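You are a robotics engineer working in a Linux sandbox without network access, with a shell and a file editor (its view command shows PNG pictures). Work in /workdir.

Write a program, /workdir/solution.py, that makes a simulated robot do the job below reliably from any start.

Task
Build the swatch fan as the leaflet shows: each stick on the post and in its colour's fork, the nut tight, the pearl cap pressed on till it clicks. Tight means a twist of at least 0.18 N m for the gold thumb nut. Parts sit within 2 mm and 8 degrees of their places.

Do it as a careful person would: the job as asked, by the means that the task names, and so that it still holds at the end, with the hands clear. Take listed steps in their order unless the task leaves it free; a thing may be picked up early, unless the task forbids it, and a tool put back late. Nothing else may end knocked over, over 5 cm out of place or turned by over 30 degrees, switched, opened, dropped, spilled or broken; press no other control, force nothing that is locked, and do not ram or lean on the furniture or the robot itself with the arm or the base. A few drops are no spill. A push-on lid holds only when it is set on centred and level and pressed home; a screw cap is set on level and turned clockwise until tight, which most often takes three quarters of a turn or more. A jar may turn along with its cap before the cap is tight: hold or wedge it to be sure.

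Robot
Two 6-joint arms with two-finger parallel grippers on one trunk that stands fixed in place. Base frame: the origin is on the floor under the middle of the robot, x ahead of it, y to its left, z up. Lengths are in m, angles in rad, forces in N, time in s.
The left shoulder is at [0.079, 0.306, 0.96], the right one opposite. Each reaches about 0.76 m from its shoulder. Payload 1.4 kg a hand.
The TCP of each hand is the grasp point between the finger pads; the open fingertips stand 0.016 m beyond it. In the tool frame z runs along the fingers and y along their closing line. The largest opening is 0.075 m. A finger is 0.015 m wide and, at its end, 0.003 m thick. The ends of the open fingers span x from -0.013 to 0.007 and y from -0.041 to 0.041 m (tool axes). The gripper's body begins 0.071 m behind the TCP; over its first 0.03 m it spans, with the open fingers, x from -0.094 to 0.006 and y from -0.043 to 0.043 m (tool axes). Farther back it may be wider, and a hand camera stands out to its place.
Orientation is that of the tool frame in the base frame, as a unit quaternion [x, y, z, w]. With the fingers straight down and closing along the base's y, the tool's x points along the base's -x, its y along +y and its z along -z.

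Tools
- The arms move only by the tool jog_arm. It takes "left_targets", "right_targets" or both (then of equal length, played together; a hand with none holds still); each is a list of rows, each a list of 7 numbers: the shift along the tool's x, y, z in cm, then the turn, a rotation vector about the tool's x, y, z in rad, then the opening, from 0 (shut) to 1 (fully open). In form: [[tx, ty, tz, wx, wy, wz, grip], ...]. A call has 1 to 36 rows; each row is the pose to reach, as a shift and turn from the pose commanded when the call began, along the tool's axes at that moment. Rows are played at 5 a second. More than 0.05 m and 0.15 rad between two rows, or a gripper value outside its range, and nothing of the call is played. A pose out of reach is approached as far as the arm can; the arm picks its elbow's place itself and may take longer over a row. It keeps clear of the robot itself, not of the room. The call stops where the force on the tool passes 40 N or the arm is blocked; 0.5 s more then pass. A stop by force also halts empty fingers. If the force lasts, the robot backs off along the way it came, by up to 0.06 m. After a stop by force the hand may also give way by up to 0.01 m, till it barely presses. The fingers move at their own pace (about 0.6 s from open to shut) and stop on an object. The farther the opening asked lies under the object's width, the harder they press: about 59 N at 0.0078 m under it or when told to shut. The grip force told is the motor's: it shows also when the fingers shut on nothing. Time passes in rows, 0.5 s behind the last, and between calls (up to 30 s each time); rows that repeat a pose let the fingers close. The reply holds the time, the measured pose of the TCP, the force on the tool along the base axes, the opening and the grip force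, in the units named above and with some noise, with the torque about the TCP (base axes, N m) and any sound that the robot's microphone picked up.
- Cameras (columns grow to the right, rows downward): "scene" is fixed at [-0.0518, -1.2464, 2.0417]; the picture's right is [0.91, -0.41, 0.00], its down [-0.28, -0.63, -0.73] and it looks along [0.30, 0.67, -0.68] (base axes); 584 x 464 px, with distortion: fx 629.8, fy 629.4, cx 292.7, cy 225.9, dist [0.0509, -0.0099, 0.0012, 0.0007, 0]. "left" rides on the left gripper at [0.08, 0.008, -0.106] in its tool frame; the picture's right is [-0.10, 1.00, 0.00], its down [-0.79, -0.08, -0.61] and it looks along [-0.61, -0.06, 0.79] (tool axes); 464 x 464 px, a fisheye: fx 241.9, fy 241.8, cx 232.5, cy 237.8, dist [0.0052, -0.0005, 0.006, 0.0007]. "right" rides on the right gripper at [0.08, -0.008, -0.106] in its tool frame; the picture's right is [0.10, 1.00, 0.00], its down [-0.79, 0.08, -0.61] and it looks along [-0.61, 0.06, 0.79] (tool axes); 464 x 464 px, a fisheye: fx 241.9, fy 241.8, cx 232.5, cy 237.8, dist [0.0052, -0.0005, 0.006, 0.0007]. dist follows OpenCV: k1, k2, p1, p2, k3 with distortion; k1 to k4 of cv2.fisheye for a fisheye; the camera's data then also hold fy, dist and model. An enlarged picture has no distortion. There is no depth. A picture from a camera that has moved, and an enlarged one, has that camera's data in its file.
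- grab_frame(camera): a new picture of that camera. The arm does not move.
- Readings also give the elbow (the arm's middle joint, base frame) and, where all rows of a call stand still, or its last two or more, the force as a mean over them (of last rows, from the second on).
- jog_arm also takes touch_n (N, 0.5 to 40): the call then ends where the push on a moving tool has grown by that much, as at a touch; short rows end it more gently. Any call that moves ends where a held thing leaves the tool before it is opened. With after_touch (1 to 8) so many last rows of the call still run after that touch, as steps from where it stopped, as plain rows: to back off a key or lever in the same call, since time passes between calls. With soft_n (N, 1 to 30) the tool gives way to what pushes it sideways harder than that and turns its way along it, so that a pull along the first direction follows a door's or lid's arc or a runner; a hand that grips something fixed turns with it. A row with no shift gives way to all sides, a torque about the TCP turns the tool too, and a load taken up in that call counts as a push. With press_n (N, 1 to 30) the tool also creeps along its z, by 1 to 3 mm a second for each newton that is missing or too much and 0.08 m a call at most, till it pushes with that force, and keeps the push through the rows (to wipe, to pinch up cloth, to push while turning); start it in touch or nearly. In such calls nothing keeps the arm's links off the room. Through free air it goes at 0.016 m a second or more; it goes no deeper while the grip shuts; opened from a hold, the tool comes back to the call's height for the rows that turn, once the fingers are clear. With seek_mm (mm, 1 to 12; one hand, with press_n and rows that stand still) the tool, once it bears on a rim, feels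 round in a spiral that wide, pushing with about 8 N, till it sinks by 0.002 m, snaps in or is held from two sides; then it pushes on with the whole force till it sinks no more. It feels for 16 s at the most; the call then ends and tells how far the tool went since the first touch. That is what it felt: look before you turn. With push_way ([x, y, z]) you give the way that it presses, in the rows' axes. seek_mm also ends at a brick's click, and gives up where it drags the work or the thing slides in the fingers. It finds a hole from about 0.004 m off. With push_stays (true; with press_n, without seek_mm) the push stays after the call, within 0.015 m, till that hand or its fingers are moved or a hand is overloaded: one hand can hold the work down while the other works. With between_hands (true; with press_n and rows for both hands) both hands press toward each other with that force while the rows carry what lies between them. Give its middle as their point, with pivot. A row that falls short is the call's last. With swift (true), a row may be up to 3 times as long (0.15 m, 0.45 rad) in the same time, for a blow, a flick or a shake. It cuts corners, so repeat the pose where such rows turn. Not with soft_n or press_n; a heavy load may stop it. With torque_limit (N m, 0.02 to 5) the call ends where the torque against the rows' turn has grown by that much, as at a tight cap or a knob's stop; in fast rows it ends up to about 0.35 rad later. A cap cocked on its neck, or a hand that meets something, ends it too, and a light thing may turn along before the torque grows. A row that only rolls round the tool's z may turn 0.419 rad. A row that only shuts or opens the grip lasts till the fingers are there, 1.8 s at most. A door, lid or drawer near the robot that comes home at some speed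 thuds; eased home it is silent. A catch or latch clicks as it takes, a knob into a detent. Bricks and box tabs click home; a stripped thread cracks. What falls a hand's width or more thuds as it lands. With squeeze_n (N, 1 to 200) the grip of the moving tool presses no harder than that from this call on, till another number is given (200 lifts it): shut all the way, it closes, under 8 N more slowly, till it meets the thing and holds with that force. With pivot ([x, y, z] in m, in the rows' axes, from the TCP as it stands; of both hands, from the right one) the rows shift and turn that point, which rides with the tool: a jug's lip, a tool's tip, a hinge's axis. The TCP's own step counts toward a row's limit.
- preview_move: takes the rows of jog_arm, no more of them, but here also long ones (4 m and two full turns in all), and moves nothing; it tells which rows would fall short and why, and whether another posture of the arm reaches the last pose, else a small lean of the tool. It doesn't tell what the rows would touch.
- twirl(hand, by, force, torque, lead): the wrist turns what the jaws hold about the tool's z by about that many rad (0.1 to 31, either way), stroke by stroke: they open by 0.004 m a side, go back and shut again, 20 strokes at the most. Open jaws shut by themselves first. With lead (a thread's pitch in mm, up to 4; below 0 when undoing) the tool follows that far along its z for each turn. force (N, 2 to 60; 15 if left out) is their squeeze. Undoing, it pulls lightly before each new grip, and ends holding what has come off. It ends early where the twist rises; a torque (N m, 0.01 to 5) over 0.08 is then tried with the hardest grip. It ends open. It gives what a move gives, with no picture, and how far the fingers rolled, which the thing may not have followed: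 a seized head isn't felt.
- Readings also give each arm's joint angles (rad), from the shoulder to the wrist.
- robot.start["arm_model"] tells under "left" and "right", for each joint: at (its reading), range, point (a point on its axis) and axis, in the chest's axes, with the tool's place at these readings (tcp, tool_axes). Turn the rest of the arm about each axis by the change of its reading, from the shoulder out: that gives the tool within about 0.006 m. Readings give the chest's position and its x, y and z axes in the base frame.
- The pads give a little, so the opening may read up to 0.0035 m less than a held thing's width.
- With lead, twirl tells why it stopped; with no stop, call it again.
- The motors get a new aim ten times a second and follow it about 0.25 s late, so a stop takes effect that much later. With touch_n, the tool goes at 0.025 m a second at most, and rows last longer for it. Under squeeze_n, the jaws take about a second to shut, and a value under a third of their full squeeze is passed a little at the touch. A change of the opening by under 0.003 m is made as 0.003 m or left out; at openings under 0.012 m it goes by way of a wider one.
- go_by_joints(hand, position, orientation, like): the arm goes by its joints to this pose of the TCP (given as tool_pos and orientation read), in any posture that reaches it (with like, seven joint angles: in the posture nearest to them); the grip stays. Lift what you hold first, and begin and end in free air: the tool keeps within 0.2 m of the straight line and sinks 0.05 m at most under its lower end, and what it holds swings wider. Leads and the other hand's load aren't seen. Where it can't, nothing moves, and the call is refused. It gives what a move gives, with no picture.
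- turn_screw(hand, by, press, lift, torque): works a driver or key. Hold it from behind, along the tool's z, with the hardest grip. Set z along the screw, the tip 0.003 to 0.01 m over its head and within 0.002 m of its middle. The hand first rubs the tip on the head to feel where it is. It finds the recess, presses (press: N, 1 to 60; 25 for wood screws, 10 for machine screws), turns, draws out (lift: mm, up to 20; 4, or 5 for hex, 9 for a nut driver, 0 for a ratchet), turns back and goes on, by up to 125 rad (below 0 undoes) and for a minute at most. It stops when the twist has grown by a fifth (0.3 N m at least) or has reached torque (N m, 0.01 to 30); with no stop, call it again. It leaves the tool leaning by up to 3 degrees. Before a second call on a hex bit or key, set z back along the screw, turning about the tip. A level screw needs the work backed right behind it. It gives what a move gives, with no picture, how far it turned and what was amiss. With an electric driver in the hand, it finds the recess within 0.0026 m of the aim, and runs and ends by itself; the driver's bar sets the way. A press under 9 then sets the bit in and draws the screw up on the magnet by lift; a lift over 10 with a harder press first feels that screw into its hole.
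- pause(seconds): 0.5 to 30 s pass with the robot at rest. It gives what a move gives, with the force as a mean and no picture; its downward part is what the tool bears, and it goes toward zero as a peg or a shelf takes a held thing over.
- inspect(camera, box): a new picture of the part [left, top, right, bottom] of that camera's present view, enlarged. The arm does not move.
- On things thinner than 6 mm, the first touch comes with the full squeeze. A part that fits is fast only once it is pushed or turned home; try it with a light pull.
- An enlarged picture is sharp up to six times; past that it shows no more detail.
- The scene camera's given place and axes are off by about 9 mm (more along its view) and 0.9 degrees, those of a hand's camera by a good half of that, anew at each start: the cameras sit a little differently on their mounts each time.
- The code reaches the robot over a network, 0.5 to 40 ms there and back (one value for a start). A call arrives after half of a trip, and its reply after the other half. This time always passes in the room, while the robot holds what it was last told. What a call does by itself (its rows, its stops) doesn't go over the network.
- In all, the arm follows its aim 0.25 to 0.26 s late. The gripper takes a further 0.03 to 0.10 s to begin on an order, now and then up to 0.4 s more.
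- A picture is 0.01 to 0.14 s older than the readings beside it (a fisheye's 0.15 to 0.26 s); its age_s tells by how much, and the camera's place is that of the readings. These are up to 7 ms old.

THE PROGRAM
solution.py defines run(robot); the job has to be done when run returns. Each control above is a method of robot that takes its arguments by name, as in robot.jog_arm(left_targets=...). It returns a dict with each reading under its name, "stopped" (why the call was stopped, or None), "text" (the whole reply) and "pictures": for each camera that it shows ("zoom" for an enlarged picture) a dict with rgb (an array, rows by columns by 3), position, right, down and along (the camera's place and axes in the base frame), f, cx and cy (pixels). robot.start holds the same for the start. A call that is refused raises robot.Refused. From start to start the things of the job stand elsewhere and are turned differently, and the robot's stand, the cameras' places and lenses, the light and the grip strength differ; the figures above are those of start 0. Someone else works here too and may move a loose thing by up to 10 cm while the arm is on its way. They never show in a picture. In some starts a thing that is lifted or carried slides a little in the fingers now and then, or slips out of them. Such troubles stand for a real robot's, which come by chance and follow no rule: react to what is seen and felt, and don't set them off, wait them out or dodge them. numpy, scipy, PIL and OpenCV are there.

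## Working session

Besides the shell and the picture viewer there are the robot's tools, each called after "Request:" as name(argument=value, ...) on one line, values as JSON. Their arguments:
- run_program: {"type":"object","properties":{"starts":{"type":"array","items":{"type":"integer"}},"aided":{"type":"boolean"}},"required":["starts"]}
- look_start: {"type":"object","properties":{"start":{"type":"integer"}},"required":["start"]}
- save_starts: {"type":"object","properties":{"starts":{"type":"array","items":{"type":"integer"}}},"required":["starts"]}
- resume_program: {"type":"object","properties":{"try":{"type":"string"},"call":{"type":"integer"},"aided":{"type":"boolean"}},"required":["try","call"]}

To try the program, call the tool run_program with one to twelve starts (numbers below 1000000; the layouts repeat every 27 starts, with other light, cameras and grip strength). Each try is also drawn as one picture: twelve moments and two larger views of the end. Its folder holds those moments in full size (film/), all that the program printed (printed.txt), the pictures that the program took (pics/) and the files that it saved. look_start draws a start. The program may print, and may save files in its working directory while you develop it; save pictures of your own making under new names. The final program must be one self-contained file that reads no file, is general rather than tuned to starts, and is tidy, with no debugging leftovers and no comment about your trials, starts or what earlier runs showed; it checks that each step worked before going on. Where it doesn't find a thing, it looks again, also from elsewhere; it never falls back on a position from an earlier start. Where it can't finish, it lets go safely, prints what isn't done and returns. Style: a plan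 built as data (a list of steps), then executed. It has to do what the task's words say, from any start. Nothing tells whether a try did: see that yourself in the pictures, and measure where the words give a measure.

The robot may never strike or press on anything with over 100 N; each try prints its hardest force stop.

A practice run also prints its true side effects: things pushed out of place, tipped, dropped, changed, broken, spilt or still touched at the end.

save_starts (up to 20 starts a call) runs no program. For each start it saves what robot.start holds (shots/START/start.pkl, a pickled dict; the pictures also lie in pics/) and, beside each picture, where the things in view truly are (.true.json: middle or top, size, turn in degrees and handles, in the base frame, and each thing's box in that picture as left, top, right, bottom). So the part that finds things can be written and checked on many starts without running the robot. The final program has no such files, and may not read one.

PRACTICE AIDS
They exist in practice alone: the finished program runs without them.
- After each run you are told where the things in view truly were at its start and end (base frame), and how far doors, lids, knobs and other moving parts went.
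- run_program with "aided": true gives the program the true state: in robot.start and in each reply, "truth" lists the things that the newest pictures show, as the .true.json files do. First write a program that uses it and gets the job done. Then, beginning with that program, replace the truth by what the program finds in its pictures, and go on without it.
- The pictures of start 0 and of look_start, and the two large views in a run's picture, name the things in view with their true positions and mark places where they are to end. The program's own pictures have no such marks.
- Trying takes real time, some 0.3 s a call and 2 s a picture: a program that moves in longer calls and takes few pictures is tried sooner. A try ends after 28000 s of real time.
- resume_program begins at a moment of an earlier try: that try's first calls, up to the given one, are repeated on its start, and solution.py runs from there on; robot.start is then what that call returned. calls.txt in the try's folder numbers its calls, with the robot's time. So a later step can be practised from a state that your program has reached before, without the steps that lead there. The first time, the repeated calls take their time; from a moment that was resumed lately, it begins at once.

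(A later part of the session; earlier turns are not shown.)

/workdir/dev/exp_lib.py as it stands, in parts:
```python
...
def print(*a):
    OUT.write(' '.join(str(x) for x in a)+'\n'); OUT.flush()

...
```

View /workdir/m.png

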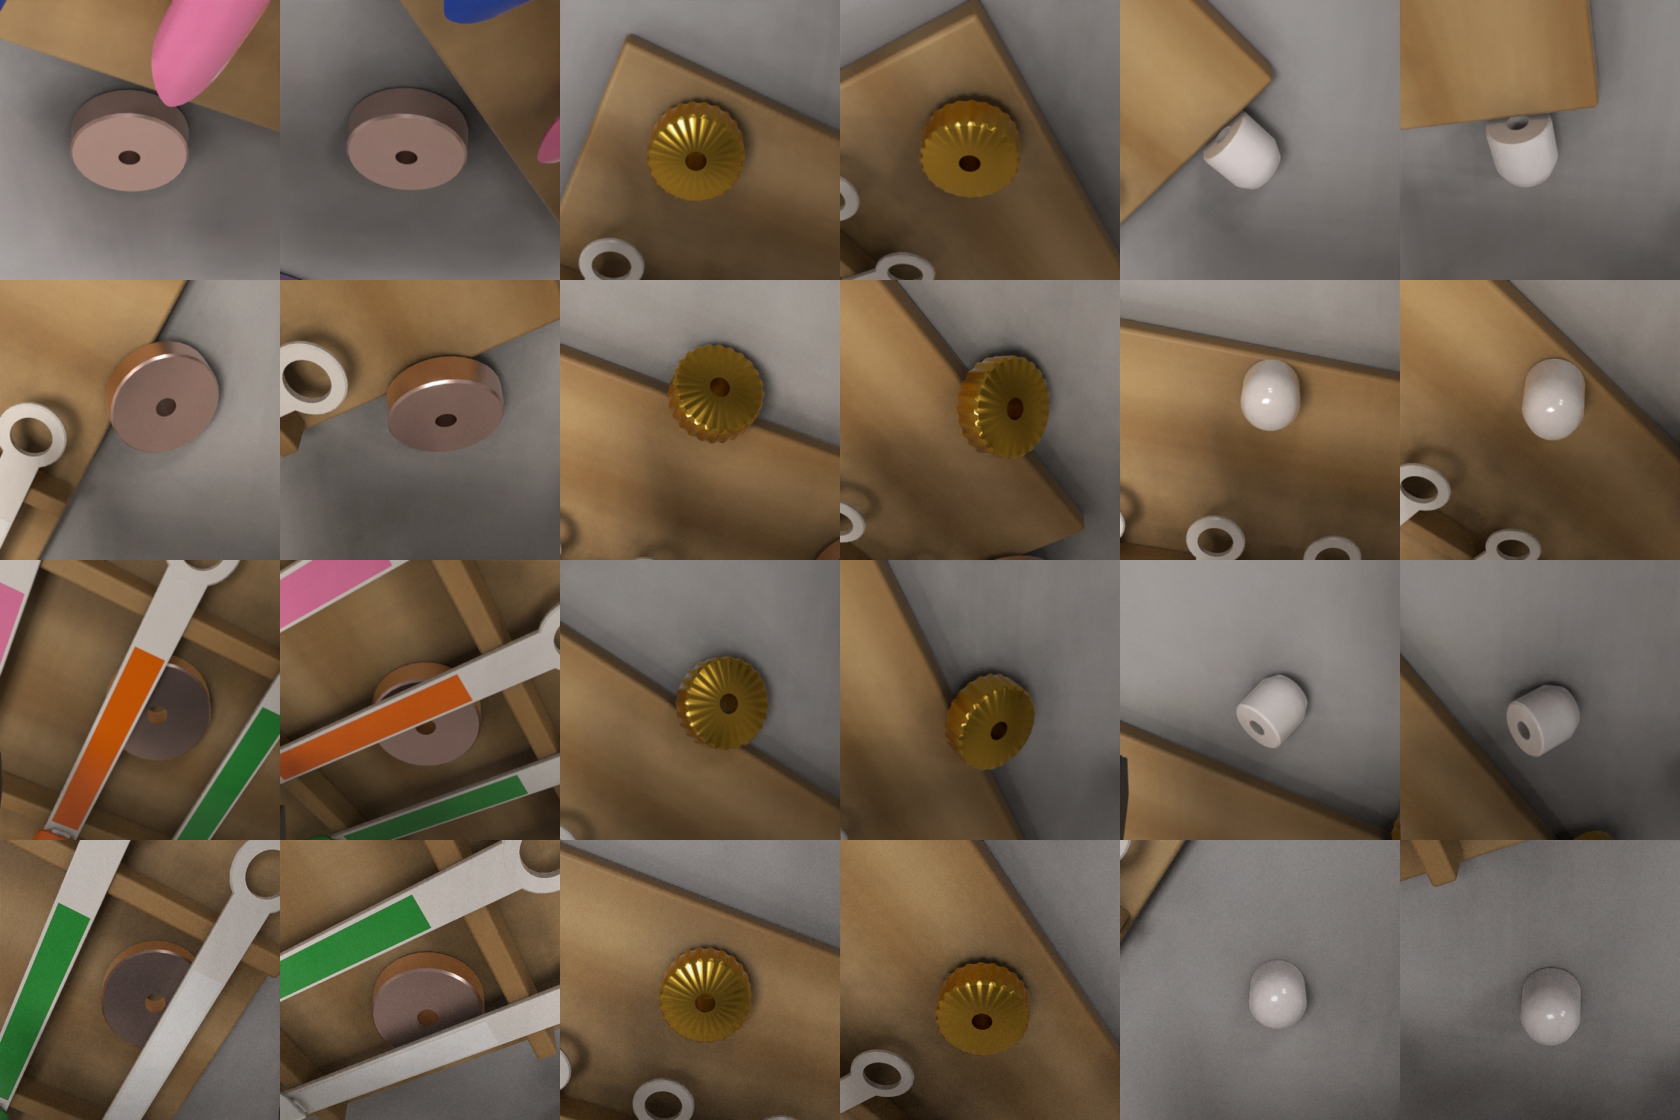

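```bash
cd /workdir; python3 - <<'EOF'
import cv2,numpy as np,pickle
ims=[cv2.resize(cv2.imread(f'/workdir/runs/010_start19/{n}.png'),(464,464)) for n in ('s_gold','s_pear','s_swat')]
cv2.imwrite('m.png',np.hstack(ims))
L=pickle.load(open('/workdir/runs/008_start3/log.pkl','rb'))
for e in L[:8]: print([type(x).__name__ if not isinstance(x,str) else x for x in e])
e=[e for e in L if e[0]=='pic'][5]; print([ (list(x.keys()) if isinstance(x,dict) else str(x)[:80]) for x in e])
EOF
head -30 dev/t1.py
```

```text
['jog', 'left', 'ndarray', 'dict']
['jog', 'right', 'ndarray', 'dict']
['pic', 'left', 'sL', 'dict', 'dict', 'list', 'NoneType']
['pic', 'right', 'sR', 'dict', 'dict', 'list', 'NoneType']
['pic', 'right', 'sR1', 'dict', 'dict', 'list', 'list']
['pic', 'left', 'sL1', 'dict', 'dict', 'list', 'list']
['jog', 'right', 'ndarray', 'dict']
['pic', 'right', 'h0', 'dict', 'dict', 'list', 'list']
['pic', 'right', 'hf', ['position', 'right', 'down', 'along', 'f', 'cx', 'cy', 'fy', 'dist', 'model', 'age_s', 'rgb'], ['stopped', 'text', 'time', 'left_tool_pos', 'left_orientation', 'left_ft_force', 'left_wrist_torque', 'left_gripper_width', 'left_finger_force', 'left_joint angles', 'left_elbow', 'right_tool_pos', 'right_orientation', 'right_ft_force', 'right_wrist_torque', 'right_gripper_width', 'right_finger_force', 'right_joint angles', 'right_elbow', "right joints allow a turn about the tool's z of", 'chest position', 'chest axes', 'truth', 'pictures'], "[{'name': 'swatch fan stand', 'centre': [0.523, 0.097, 0.778], 'size': [0.204, 0", 'None']
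from lib import *
ims=[]
for s in (3,5,10,19):
    st=pickle.load(open(f'/workdir/shots/{s}/start.pkl','rb')); arms={h:Arm(Fake(st),h) for h in('left','right')}
    L=pickle.load(open(f'/workdir/runs/008_start{s}/log.pkl','rb')); pics={e[2]:e for e in L if e[0]=='pic'}
    for nm in('sL','sR'):
        e=pics[nm]; A=arms[e[1]]; A.take(e[4]); v=View(e[3],A); v.balance(); tr={t['name']:t for t in e[5]}
        fm=finger_model(v.width); P,sc=search(v,fm,v.tool,grid(span(12,1.5),span(12,1.5),span(12,1.5),[0],[0],[0])*MM,1.2*MM,False)
        f=refine([v],fm,P,spread(5,5,.5,.5),2*MM,v.tool,False); A.mount=inv(inv(v.tool)@f.pose)@A.mount
        t=time.time(); f=find_stand(v,0,(15,3)); print(s,nm,f and ('%.2f %d'%(f.support,f.count)),'%.1fs'%(time.time()-t))
        for k in range(10):
            T_=tr.get(NAMES[k]+' swatch stick'); o=[]
            for P,sc in stick_guesses(v,k):
                if sc<.1: continue
                f=fit_stick(v,k,P,10,(12,3)); d=-1 if not T_ else int(1e3*norm(carry(f.pose,[.057,0,0])[:2]-T_['centre'][:2]))
                if f.support>.45 or 0<=d<15: o.append('%.2f s%.2f n%d d%d'%(sc,f.support,f.count,d))
            if o or (nm=='sL')==(k in(0,2,4,6,9)): print('    ',NAMES[k],' | '.join(o))
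        print('%.1fs'%(time.time()-t))
```

View /workdir/m.png

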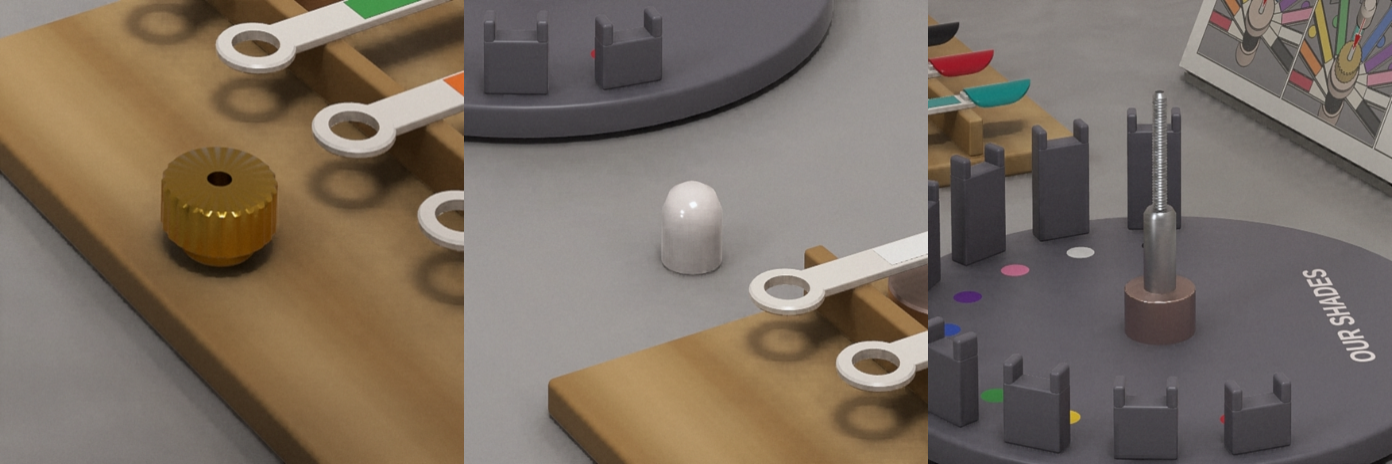

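```bash
cd /workdir; ls; wc -l src/*; cat src/10_geometry.py src/20_arm.py
```

```text
__pycache__
dev
m.png
m1.png
pics
runs
shots
solution.py
src
start0
tools
  168 src/10_geometry.py
  228 src/20_arm.py
  271 src/30_vision.py
  302 src/40_models.py
  428 src/60_job.py
   55 src/90_dev.py
 1452 total
"""Builds the swatch fan: ten sticks in their forks, hub cover, thumb nut, pearl cap.

The hands' cameras do all the measuring.  Every sighting of the fingertips, the
stand or a stick also calibrates the arms, so moves are planned in true
coordinates and then corrected by sight.  Lengths are in m, angles in rad.
"""
from collections import namedtuple
from functools import partial

import cv2
import numpy as np
from scipy import ndimage
from scipy.spatial import cKDTree
from scipy.spatial.transform import Rotation

MM = 1e-3
DEG = np.pi / 180
TABLE = 0.74


class Trouble(Exception):
    """A step did not work out; it may be tried again."""


# ---------------------------------------------------------------- geometry

def norm(v):
    return np.linalg.norm(v, axis=-1)


def unit(v):
    return v / np.maximum(norm(v), 1e-12)[..., None]


def wrap(angle):
    return (angle + np.pi) % (2 * np.pi) - np.pi


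def heading(angle):
    return np.stack([np.cos(angle), np.sin(angle), np.zeros_like(angle)], -1)


def grid(*axes):
    """All combinations of the values given for each axis, one to a row."""
    return np.stack(np.meshgrid(*axes, indexing="ij"), -1).reshape(-1, len(axes))


def span(half, step):
    count = int(round(half / step))
    return np.arange(-count, count + 1) * step


def rot(vector):
    vector = np.array(vector, float)
    return Rotation.from_rotvec(vector.reshape(-1, 3)).as_matrix().reshape(vector.shape + (3,))


def rotvec(matrix):
    return Rotation.from_matrix(matrix.reshape(-1, 3, 3)).as_rotvec().reshape(matrix.shape[:-1])


def frame(rotation, place=(0, 0, 0)):
    place = np.asarray(place, float)
    pose = np.zeros(np.broadcast_shapes(rotation.shape[:-2], place.shape[:-1]) + (4, 4))
    pose[..., :3, :3], pose[..., :3, 3], pose[..., 3, 3] = rotation, place, 1
    return pose


def shift(x=0.0, y=0.0, z=0.0):
    return frame(np.eye(3), (x, y, z))


def turn(axis, angle, place=(0, 0, 0)):
    return frame(rot(np.multiply.outer(angle, np.eye(3)["xyz".index(axis)])), place)


def twist(vector):
    """The pose of six numbers: a shift and a rotation vector."""
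    return frame(rot(vector[..., 3:]), vector[..., :3])


def untwist(pose):
    return np.concatenate([pose[..., :3, 3], rotvec(pose[..., :3, :3])], -1)


def gap(start, goal):
    """Shift and rotation vector from one pose to another, along the base's axes."""
    turned = goal[..., :3, :3] @ np.swapaxes(start[..., :3, :3], -1, -2)
    return np.concatenate([goal[..., :3, 3] - start[..., :3, 3], rotvec(turned)], -1)


def carry(pose, points):
    return np.asarray(points, float) @ np.swapaxes(pose[..., :3, :3], -1, -2) + (
        pose[:3, 3] if pose.ndim == 2 else pose[..., None, :3, 3])


def yaw_of(pose):
    return np.arctan2(pose[1, 0], pose[0, 0])


def tilt_of(pose):
    return np.arccos(np.clip(pose[2, 2], -1, 1))


def raised(pose, height):
    return shift(z=height) @ pose


def levelled(pose, height):
    return turn("z", yaw_of(pose), (*pose[:2, 3], height))


def downward(place, yaw, pitch=0.0):
    """Tool pose with the fingers down, the camera looking along yaw, the tips swung ahead by pitch."""
    return turn("z", yaw, place) @ turn("y", np.pi - pitch)


inv = np.linalg.inv


class Chain:
    """An arm's joints as the readings tell them."""

    MOVING = [0, 1, 3, 4, 5, 6]

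    def __init__(self, start, side):
        model = start["arm_model"][side]
        chest = frame(np.array(start["chest axes"]).T, start["chest position"])
        self.home = np.array(model["at"])[self.MOVING]
        self.low, self.high = np.array(model["range"])[self.MOVING].T
        self.points = carry(chest, model["point"])[self.MOVING]
        self.axes = unit(np.array(model["axis"])[self.MOVING] @ chest[:3, :3].T)
        self.tool = twist(untwist(chest @ frame(np.array(model["tool_axes"]).T, model["tcp"])))

    def forward(self, joints):
        """Tool pose and Jacobian, for one set of joint angles or many."""
        turns = rot((joints - self.home)[..., None] * self.axes)
        links = frame(turns, self.points - np.einsum("...ij,...j->...i", turns, self.points))
        for j in range(1, 6):
            links[..., j, :, :] = links[..., j - 1, :, :] @ links[..., j, :, :]
        pose = links[..., 5, :, :] @ self.tool
        axes = np.einsum("...ij,...j->...i", links[..., :3, :3], self.axes)
        points = np.einsum("...ij,...j->...i", links[..., :3, :3], self.points) + links[..., :3, 3]
        columns = np.concatenate([np.cross(axes, pose[..., None, :3, 3] - points), axes], -1)
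        return pose, np.swapaxes(columns, -1, -2)

    def bearing(self, place):
        """Direction of a place as seen from the first joint."""
        return np.arctan2(place[..., 1] - self.points[0, 1], place[..., 0] - self.points[0, 0])

    def inverse(self, goal):
        """Joint angles for the goal, and whether they get there."""
        joints = np.broadcast_to(self.home, goal.shape[:-2] + (6,)).copy()
        for _ in range(25):
            pose, jacobian = self.forward(joints)
            error = gap(pose, goal)
            if np.abs(error).max() < 1e-6:
                break
            across = np.swapaxes(jacobian, -1, -2)
            step = (across @ np.linalg.solve(jacobian @ across + 1e-5 * np.eye(6), error[..., None]))[..., 0]
            joints += step * (0.5 / np.maximum(np.abs(step).max(-1, keepdims=True), 0.5))
            joints[..., 2] = np.maximum(joints[..., 2], 0.3)
        return joints, np.abs(error).max(-1) < 1e-3

    def room(self, joints):
        """How far the joints are from their stops and the elbow from stretching, in rad."""
        to_stops = np.minimum(joints - self.low, self.high - joints).min(-1)
        return np.minimum(to_stops, (joints[..., 2] - 0.45) / 2)


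# ---------------------------------------------------------------- arms

FULL_OPENING = 75 * MM
TIP = 16 * MM
TRAVEL = TABLE + 112 * MM
SHAKE = np.array([0.006, 0.013, -0.013, 0.013, 0.013, 0.013])


class Arm:
    """One arm with its hand and camera.  Poses given and taken are true ones.

    errors holds what calibration finds: six joint offsets, the sag of four
    joints per metre of lever, and the twist of the camera on its mount.
    """

    def __init__(self, robot, side):
        self.robot, self.side = robot, side
        self.sign = 1 if side == "left" else -1
        self.chain = Chain(robot.start, side)
        self.errors = np.zeros(16)
        self.bias = np.zeros(6)
        self.opening = FULL_OPENING
        self.take(robot.start)
        self.aim = self.joints
        self.given_mount = inv(self.chain.forward(self.joints)[0]) @ given_pose(robot.start["pictures"][side])
        self.mount = self.given_mount
        self.mount_weight = np.diag(1 / np.repeat([5 * MM, 0.5 * DEG], 3))
        self.gain = np.ones(3)
        self.parked = False

    def take(self, reply):
        self.reply = reply
        place = reply[self.side + "_tool_pos"]
        angles = np.array(reply[self.side + "_joint angles"])[Chain.MOVING]
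        self.joints = self.chain.inverse(frame(self.chain.forward(angles)[0][:3, :3], place))[0]
        self.width = reply[self.side + "_gripper_width"]

    def offsets(self, joints, errors):
        pose, jacobian = self.chain.forward(joints)
        middle = pose[..., :3, :3] @ [-0.04, 0, -0.1]
        lever = jacobian[..., 2, :] + np.cross(np.swapaxes(jacobian[..., 3:, :], -1, -2), middle[..., None, :])[..., 2]
        return errors[:6] + np.r_[0, errors[6:10], 0] * (lever - [0, 0.35, -0.3, 0, 0, 0])

    def tool_at(self, joints, errors=None):
        errors = self.errors if errors is None else errors
        return self.chain.forward(joints + self.offsets(joints, errors))[0]

    def camera_on_tool(self, errors=None):
        return twist((self.errors if errors is None else errors)[10:]) @ self.mount

    @property
    def pose(self):
        return self.tool_at(self.joints)

    @property
    def aimed(self):
        return self.tool_at(self.aim - self.bias)

    def solve(self, goals):
        """Motor angles for the goals, and the room that they leave (negative: out of reach)."""
        joints, found = self.chain.inverse(goals)
        joints = joints - self.offsets(joints - self.offsets(joints, self.errors), self.errors)
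        return joints, np.where(found, self.chain.room(joints), -1.0)

    def room(self, goals):
        return self.solve(goals)[1]

    def play(self, path, opening=None, **options):
        """Plays a path of motor angles.  Returns why it was stopped, or None."""
        self.parked = False
        self.opening = self.opening if opening is None else opening
        grip = float(np.clip(self.opening / FULL_OPENING, 0, 1))
        for first in range(0, len(path), 36):
            part = np.array(path[first:first + 36])
            steps = untwist(inv(self.chain.forward(self.aim)[0]) @ self.chain.forward(part)[0])
            rows = [row + [grip] for row in (steps * np.repeat([100, 1], 3)).tolist()]
            self.take(self.robot.jog_arm(**{self.side + "_targets": rows}, **options))
            self.aim = part[-1]
            if self.reply["stopped"] or "press_n" in options:
                self.aim = self.joints
                if self.reply["stopped"]:
                    return self.reply["stopped"]
        return None

    def follow(self, goals):
        joints, room = self.solve(goals)
        if room.min() < 0:
            raise Trouble(f"the {self.side} arm does not reach there")
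        return list(joints + self.bias)

    def line(self, goal, step=25 * MM, start=None):
        """The path along a straight line."""
        start = self.aimed if start is None else start
        way = gap(start, goal)
        count = int(max(norm(way[:3]) / step, norm(way[3:]) / min(0.12, 12 * step))) + 1
        parts = np.arange(1, count + 1)[:, None] / count * way
        return self.follow(frame(rot(parts[:, 3:]) @ start[:3, :3], start[:3, 3] + parts[:, :3]))

    def arc(self, goal):
        """The path on which all joints move evenly."""
        end = self.follow(goal[None])[0]
        poses = self.chain.forward(np.linspace(self.aim, end, 21))[0]
        steps = gap(poses[:-1], poses[1:])
        count = int(20 * max(norm(steps[:, :3]).max() / 0.04, norm(steps[:, 3:]).max() / 0.135)) + 1
        return list(np.linspace(self.aim, end, count + 1)[1:])

    @staticmethod
    def calmed(path):
        """The path with a dying tremble at its end, which works the joints' friction off."""
        return path + [path[-1] + SHAKE * (1 - k / 8) * (-1) ** k for k in range(8)] + [path[-1]]

    def go(self, path, opening=None):
        stopped = self.play(path, opening)
        if stopped:
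            raise Trouble(f"the {self.side} arm was stopped: {stopped}")

    def move(self, goal, opening=None, step=25 * MM):
        path = self.line(goal, step)
        self.go(path + path[-1:], opening)

    def settle(self, goal, opening=None, step=12 * MM):
        """Moves to the goal precisely."""
        self.go(self.calmed(self.line(goal, step)), opening)
        self.bias = np.clip(self.bias + 0.25 * (self.aim - self.bias - self.joints), -0.03, 0.03)

    def insist(self, place):
        """Brings a loaded hand to the place, by aiming as far past it as the load calls for."""
        for _ in range(9):
            way = place - self.pose[:3, 3]
            if norm(way) < 2.5 * MM or norm(self.aimed[:3, 3] - place) > 45 * MM:
                return
            self.move(shift(*unit(way) * min(1.3 * norm(way), 8 * MM)) @ self.aimed, step=4 * MM)

    def rise(self, height=TRAVEL):
        """Straight up to the height, as far as the arm reaches."""
        start = self.aimed
        for part in (1.0, 0.8, 0.6, 0.4):
            lift = part * (height - start[2, 3])
            if lift > 4 * MM and self.room(raised(start, lift)) > 0.01:
                self.go(self.line(raised(start, lift)))
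                return

    def travel(self, goal, opening=None):
        """Up, over everything on the table, and down to the goal."""
        self.rise()
        over = raised(goal, max(TRAVEL - goal[2, 3], 0))
        if self.room(over) < 0.01:
            over = raised(goal, max(TRAVEL - 15 * MM - goal[2, 3], 0))
        path = self.arc(over)
        if over[2, 3] > goal[2, 3] + MM:
            path += self.line(goal, start=over)
        self.go(path + path[-1:] * 2, opening)

    def park(self):
        if not self.parked:
            self.travel(downward((0.27, 0.42 * self.sign, TABLE + 0.19), 0.3 * self.sign))
            self.parked = True

    def grip(self, opening):
        self.go([self.aim] * 3, opening)

    def look(self, at=None, size=None):
        """A picture; with a place and a size, an enlarged one of that much around it."""
        if at is None:
            return View(self.robot.grab_frame(camera=self.side)["pictures"][self.side], self)
        lens = Lens(self.robot.start["pictures"][self.side])
        point = carry(inv(self.pose @ self.camera_on_tool()), at)
        half = np.clip(lens.focal[0] * size / 2 / norm(point), 39, 150)
        middle = np.clip(lens.project(point), half, lens.size - half)
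        box = [int(v) for v in np.r_[middle - half, middle + half]]
        return View(self.robot.inspect(camera=self.side, box=box)["pictures"]["zoom"], self)


Sighting = namedtuple("Sighting", "arm joints seen weight key")


class Calibration:
    """Fits both arms' errors to sightings of things that lie level at a known height."""

    SPREAD = np.r_[np.full(6, 2.5 * DEG), np.full(4, 0.1)]
    PLAY = np.repeat([0.5 * MM, 0.1 * DEG], 3)

    def __init__(self, arms):
        self.arms, self.sightings, self.places = arms, [], {}

    def add(self, view, fit, key, height):
        """Sightings with the same key show a thing that has not moved in between."""
        spread = inv(fit.information + np.eye(6)) + np.diag(self.PLAY ** 2)
        weight = np.linalg.cholesky(inv(spread)).T
        self.sightings.append(Sighting(view.arm, view.joints, inv(view.camera) @ fit.pose, weight, key))
        self.places.setdefault(key, levelled(fit.pose, height))

    def misfit(self, arm, sightings, errors):
        joints, seen, weight = (np.array([s[i] for s in sightings]) for i in (1, 2, 3))
        places = np.array([self.places[s.key] for s in sightings])
        off = untwist(inv(places) @ arm.tool_at(joints, errors) @ arm.camera_on_tool(errors) @ seen)
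        return np.einsum("nij,nj->ni", weight, off)

    def solve(self, rounds=3):
        keys = {key: 32 + 3 * i for i, key in enumerate(self.places)}
        size = 32 + 3 * len(keys)
        for done in range(rounds):
            normal, slope = np.eye(size), np.zeros(size)
            for first, arm in zip((0, 16), self.arms):
                own = slice(first, first + 16)
                prior = np.diag(np.r_[1 / self.SPREAD, np.zeros(6)])
                prior[10:, 10:] = arm.mount_weight
                normal[own, own] += prior.T @ prior
                slope[own] += prior.T @ prior @ arm.errors
                mine = [s for s in self.sightings if s.arm is arm]
                if not mine:
                    continue
                misfit = self.misfit(arm, mine, arm.errors)
                rates = np.stack([self.misfit(arm, mine, arm.errors + nudge) - misfit
                                  for nudge in 1e-6 * np.eye(16)], -1) * 1e6
                for sighting, off, rate in zip(mine, misfit, rates):
                    columns = np.r_[first:first + 16, keys[sighting.key]:keys[sighting.key] + 3]
                    rate = np.hstack([rate, -sighting.weight[:, [0, 1, 5]]])
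                    trust = 1 / (1 + off @ off / 16) if done else 1.0
                    normal[np.ix_(columns, columns)] += trust * rate.T @ rate
                    slope[columns] += trust * rate.T @ off
            step = -np.linalg.solve(normal, slope)
            for first, arm in zip((0, 16), self.arms):
                arm.errors = arm.errors + step[first:first + 16]
            for key, first in keys.items():
                self.places[key] = self.places[key] @ turn("z", step[first + 2], (*step[first:first + 2], 0))
```

```bash
cd /workdir; cat src/30_vision.py
```

```text
# ---------------------------------------------------------------- pictures

GREY = 160.0
Fit = namedtuple("Fit", "pose information support count")


def given_pose(picture):
    axes = np.array([picture["right"], picture["down"], picture["along"]]).T
    return twist(untwist(frame(axes, picture["position"])))


def sample(image, pixels):
    flat = pixels.reshape(-1, 2).astype(np.float32)
    padded = np.vstack([flat, np.zeros((1024 - len(flat) % 1024, 2), np.float32)]).reshape(-1, 1024, 2)
    values = cv2.remap(image, padded, None, cv2.INTER_LINEAR, borderMode=cv2.BORDER_REPLICATE)
    return values.reshape(-1, *image.shape[2:])[:len(flat)].reshape(pixels.shape[:-1] + image.shape[2:])


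def blur(image, sigma):
    return cv2.GaussianBlur(image, (0, 0), sigma)


class Lens:
    def __init__(self, picture):
        self.focal = np.array([picture["f"], picture.get("fy", picture["f"])], float)
        self.centre = np.array([picture["cx"], picture["cy"]], float)
        self.size = np.array(picture["rgb"].shape[1::-1]) - 1.0
        self.fisheye = picture.get("model") == "fisheye"
        self.bend = np.r_[picture["dist"][::-1], 1] if self.fisheye else None

    def project(self, points):
        """Pixels of points in the camera's frame."""
        if self.fisheye:
            radius = norm(points[..., :2]) + 1e-12
            angle = np.arctan2(radius, points[..., 2])
            scale = angle * np.polyval(self.bend, angle ** 2) / radius
        else:
            scale = 1 / np.maximum(points[..., 2], 1e-4)
        return points[..., :2] * scale[..., None] * self.focal + self.centre

    def shows(self, points):
        pixels = self.project(points)
        return ((pixels > 3) & (pixels < self.size - 3)).all(-1) & (points[..., 2] > 0.5 * norm(points))


class View:
    """A picture from a hand's camera, balanced so that the table is a plain grey."""

    def __init__(self, picture, arm):
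        self.arm, self.lens, self.width = arm, Lens(picture), arm.width
        self.raw = picture["rgb"].astype(np.float32)
        plain = given_pose(picture)
        if self.lens.fisheye:
            self.joints = arm.chain.inverse(plain @ inv(arm.given_mount))[0]
            self.aside = np.eye(4)
        else:
            ahead = frame((arm.chain.forward(arm.joints)[0] @ arm.given_mount)[:3, :3], plain[:3, 3])
            self.joints = arm.chain.inverse(ahead @ inv(arm.given_mount))[0]
            self.aside = inv(ahead) @ plain
        self.calibrated = None

    def update(self):
        if self.calibrated is not self.arm.errors:
            self.calibrated = self.arm.errors
            self.tool_pose = self.arm.tool_at(self.joints)

    @property
    def tool(self):
        self.update()
        return self.tool_pose

    @property
    def camera(self):
        return self.tool @ self.arm.camera_on_tool() @ self.aside

    @property
    def eye(self):
        return self.camera[:3, 3]

    @property
    def image(self):
        return self.raw * self.arm.gain.astype(np.float32)

    def pixels(self, points):
        return self.lens.project(carry(inv(self.camera), points))

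    def sees(self, points):
        """Which points are in the picture and not behind the gripper."""
        to_tool = inv(self.tool)
        local, eye = carry(to_tool, points), carry(to_tool, self.eye)
        part = (eye[0] - 7 * MM) / np.maximum(eye[0] - local[..., 0], 1e-6)
        y, z = np.moveaxis((eye + (local - eye) * part[..., None])[..., 1:], -1, 0)
        outer = self.width / 2 + np.interp(z, np.array([-50, -12, 15]) * MM, np.array([27, 9, 4.5]) * MM)
        hidden = (z < -58 * MM) & (np.abs(y) < outer + 10 * MM)
        for side in (-1, 1):
            inner = side * eye[1] + (self.width / 2 - side * eye[1]) * (1 - 4.7 * (TIP - z))
            inner = np.minimum(inner, self.width / 2) - 1.2 * MM
            hidden |= (z < TIP + 1.5 * MM) & (side * y > inner) & (side * y < outer)
        return self.lens.shows(carry(inv(self.camera), points)) & ~(hidden & (part < 1))

    def plan_view(self, area, height):
        """The picture laid onto a level plane, and where it shows that plane."""
        points = area.points(height)
        return sample(blur(self.image, 0.5), self.pixels(points)), self.sees(points)

    def balance(self):
        """Sets this camera's gain from the bare table in the picture."""
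        points = grid(np.arange(0.33, 0.6, 0.005), self.eye[1] + span(0.25, 0.005), [TABLE])
        colours = sample(blur(self.raw, 1.5), self.pixels(points[self.sees(points)])) + 1
        tint = colours / colours.mean(1, keepdims=True)
        plain = colours[norm(tint - np.median(tint, 0)) < np.percentile(norm(tint - np.median(tint, 0)), 50)]
        bright = plain.mean(1)
        self.arm.gain = GREY / plain[(bright >= np.percentile(bright, 50)) & (bright <= np.percentile(bright, 85))].mean(0)


class Area:
    """A rectangle of the table, cut into square cells."""

    def __init__(self, xs, ys, cell):
        self.xs, self.ys, self.cell = np.arange(*xs, cell), np.arange(*ys, cell), cell

    def points(self, height):
        return grid(self.xs, self.ys, [height]).reshape(len(self.xs), len(self.ys), 3)

    def kernel_points(self, radius):
        steps = span(radius, self.cell)
        return np.meshgrid(steps, steps, indexing="ij")

    def peaks(self, score, count, apart):
        """The best places of a score map, with their cells."""
        score, found = score.copy(), []
        for _ in range(count):
            i, j = np.unravel_index(score.argmax(), score.shape)
            found.append((np.array([self.xs[i], self.ys[j]]), (i, j)))
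            score[np.hypot(self.xs[:, None] - self.xs[i], self.ys - self.ys[j]) < apart] = -np.inf
        return found


def correlate(image, kernel):
    return cv2.filter2D(image.astype(np.float32), -1, kernel.astype(np.float32), borderType=cv2.BORDER_CONSTANT)


# A model is a function of the eye's place in the thing's own frame.  It gives
# the edges to be seen from there, a row for each sample: its point, the way out
# of the thing, the way along the edge, the colour inside less the colour outside
# (zero: unknown), and a weight.

def edges(points, outward, along, contrast, weight=1.0):
    points = np.asarray(points, float)
    parts = [np.broadcast_to(np.asarray(part, float), points.shape) for part in (outward, along, contrast)]
    return np.hstack([points, *parts, np.broadcast_to(np.reshape(weight, (-1, 1)), (len(points), 1))])


def circle(middle, radius, count, contrast, weight=1.0):
    angles = (np.arange(count) + 0.5) * 2 * np.pi / count
    return edges(middle + radius * heading(angles), heading(angles), heading(angles + np.pi / 2), contrast, weight)


def straight(start, end, count, outward, contrast, weight=1.0):
    """A straight edge; its ends are given in mm."""
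    points = np.linspace(start, end, count) * MM
    return edges(points, outward, unit(np.subtract(end, start)), contrast, weight)


def placed(pose, model_edges):
    moved = model_edges.copy()
    moved[:, :3] = carry(pose, model_edges[:, :3])
    moved[:, 3:9] = (model_edges[:, 3:9].reshape(-1, 3) @ pose[:3, :3].T).reshape(-1, 6)
    return moved


def behind(points, eye, pose, xs, half_width):
    """Which points a flat rectangle, lying in the pose's xy plane, hides from the eye."""
    local, eye = carry(inv(pose), points), carry(inv(pose), eye)
    under = local[:, 2] * np.sign(eye[2]) < -0.6 * MM
    hit = eye + (local - eye) * (eye[2] / np.where(under, eye[2] - local[:, 2], 1))[:, None]
    return under & (hit[:, 0] > xs[0]) & (hit[:, 0] < xs[1]) & (np.abs(hit[:, 1]) < half_width)


def visible_edges(view, model, pose, masked=True):
    found = model(carry(inv(pose), view.eye))
    return found[view.sees(carry(pose, found[:, :3]))] if masked else found


def search(view, model, pose, offsets, depth, masked=True, most=90):
    """The pose, of those offset from the given one, whose edges have most of their contrast, and that share."""
    found = visible_edges(view, model, pose, masked)
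    if len(found) < 8:
        return pose, 0.0
    found = found[np.linspace(0, len(found) - 1, min(most, len(found))).astype(int)]
    size = depth * view.lens.focal[0] / norm(view.eye - pose[:3, 3])
    image = blur(view.image, max(0.4 * size, 0.5))
    poses = pose @ twist(offsets)
    seen = inv(view.camera) @ poses
    inside, outside = (sample(image, view.lens.project(carry(seen, found[:, :3] + side * depth * found[:, 3:6])))
                       for side in (-1, 1))
    contrast, step = found[:, 9:12], inside - outside
    along = (step * unit(contrast)).sum(-1)
    stray = norm(step - along[..., None] * unit(contrast))
    share = np.clip((along - 0.5 * stray) / (0.5 * norm(contrast) + 1e-6), -0.3, 1)
    share = np.where(norm(contrast) > 0, share, np.minimum(norm(step) / 30, 1))
    scores = share @ found[:, 12] / found[:, 12].sum()
    return poses[scores.argmax()], scores.max()


def trace(image, lens, seen, found, reach):
    """For each edge sample: the edge's pixel in the picture, its normal, and how clear it is."""
    points = carry(seen, found[:, :3])
    pixels = lens.project(points)
    outward, along = (lens.project(points + 1e-4 * found[:, i:i + 3] @ seen[:3, :3].T) - pixels for i in (3, 6))
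    along = unit(along)
    normal = along[:, ::-1] * [1, -1]
    normal *= np.where((normal * outward).sum(1) < 0, -1, 1)[:, None]
    steps = span(reach + 2, 0.5)
    lines = pixels[:, None] + steps[:, None] * normal[:, None]
    profile = sum(sample(image, lines + side * along[:, None]) for side in (-0.8, 0, 0.8)) / 3
    slope = -2 * ndimage.gaussian_filter1d(profile, 1.2, axis=1, order=1, mode="nearest")
    contrast = found[:, 9:12]
    slope = np.where(norm(contrast)[:, None] > 0, (slope * unit(contrast)[:, None]).sum(-1), norm(slope))
    peak = (slope[:, 1:-1] >= slope[:, :-2]) & (slope[:, 1:-1] > slope[:, 2:])
    merit = np.where(peak, np.minimum(slope[:, 1:-1], 40), 0) * np.exp(-(steps[1:-1] / reach) ** 2 / 2)
    rows, best = np.arange(len(found)), merit.argmax(1) + 1
    before, top, after = (slope[rows, best + i] for i in (-1, 0, 1))
    distance = steps[best] + np.clip(0.25 * (before - after) / np.minimum(before - 2 * top + after, -1e-6), -0.5, 0.5)
    clear = np.clip((top - 2.5) / 12, 0, 1) * (merit.max(1) > 0)
    return pixels + distance[:, None] * normal, normal, clear


def refine(views, model, pose, spread, reach=3 * MM, expected=None, masked=True):
    """Fits a model to the edges in the views.  spread tells how far it may be from the expected pose."""
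    expected = pose if expected is None else expected
    prior = np.diag(1 / np.asarray(spread) ** 2)
    images, cameras = [view.image for view in views], [inv(view.camera) for view in views]
    information, support, count = np.zeros((6, 6)), 0.0, 0
    for shrink in (1.0, 0.7, 0.45, 0.3, 0.2, 0.2):
        traces = []
        for view, image, to_camera in zip(views, images, cameras):
            found = visible_edges(view, model, pose, masked)
            scale = view.lens.focal[0] / norm(view.eye - pose[:3, 3])
            pixels = max(shrink * reach * scale, 1.3, 0.4 * MM * scale)
            if len(found) > 3:
                traces.append((view.lens, to_camera, found, pixels, max(0.35, 0.15 * MM * scale),
                               *trace(image, view.lens, to_camera @ pose, found, pixels)))
        if not traces:
            return Fit(pose, np.zeros((6, 6)), 0.0, 0)
        for _ in range(3):
            information, slope, good, total, count = np.zeros((6, 6)), np.zeros(6), 0.0, 0.0, 0
            nudged = pose @ twist(np.vstack([np.zeros(6), 1e-6 * np.eye(6)]))
            for lens, to_camera, found, pixels, noise, target, normal, clear in traces:
                off = ((lens.project(carry(to_camera @ nudged, found[:, :3])) - target) * normal).sum(-1)
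                rate, off = (off[1:] - off[0]).T * 1e6, off[0]
                weight = clear * found[:, 12] / (1 + (off / (0.45 * pixels)) ** 2) ** 2 / (2 * noise) ** 2
                information += rate.T @ (rate * weight[:, None])
                slope += rate.T @ (weight * off)
                near = (clear > 0.1) & (np.abs(off) < 2.2 * noise)
                good, total, count = good + found[near, 12].sum(), total + found[:, 12].sum(), count + near.sum()
            step = np.linalg.solve(information + prior, slope + prior @ untwist(inv(expected) @ pose))
            pose, support = pose @ twist(-step), good / total
    return Fit(pose, information, support, count)


def spread(xy, z, tilt, yaw):
    """Allowed errors of a pose, from mm and degrees."""
    return np.r_[np.array([xy, xy, z]) * MM, np.array([tilt, tilt, yaw]) * DEG]


def nudges(xy, z=(0,), yaw=(0,)):
    """Offsets for a search, from mm and degrees."""
    return grid(xy, xy, z, [0], [0], yaw) * np.repeat([MM, DEG], 3)
```

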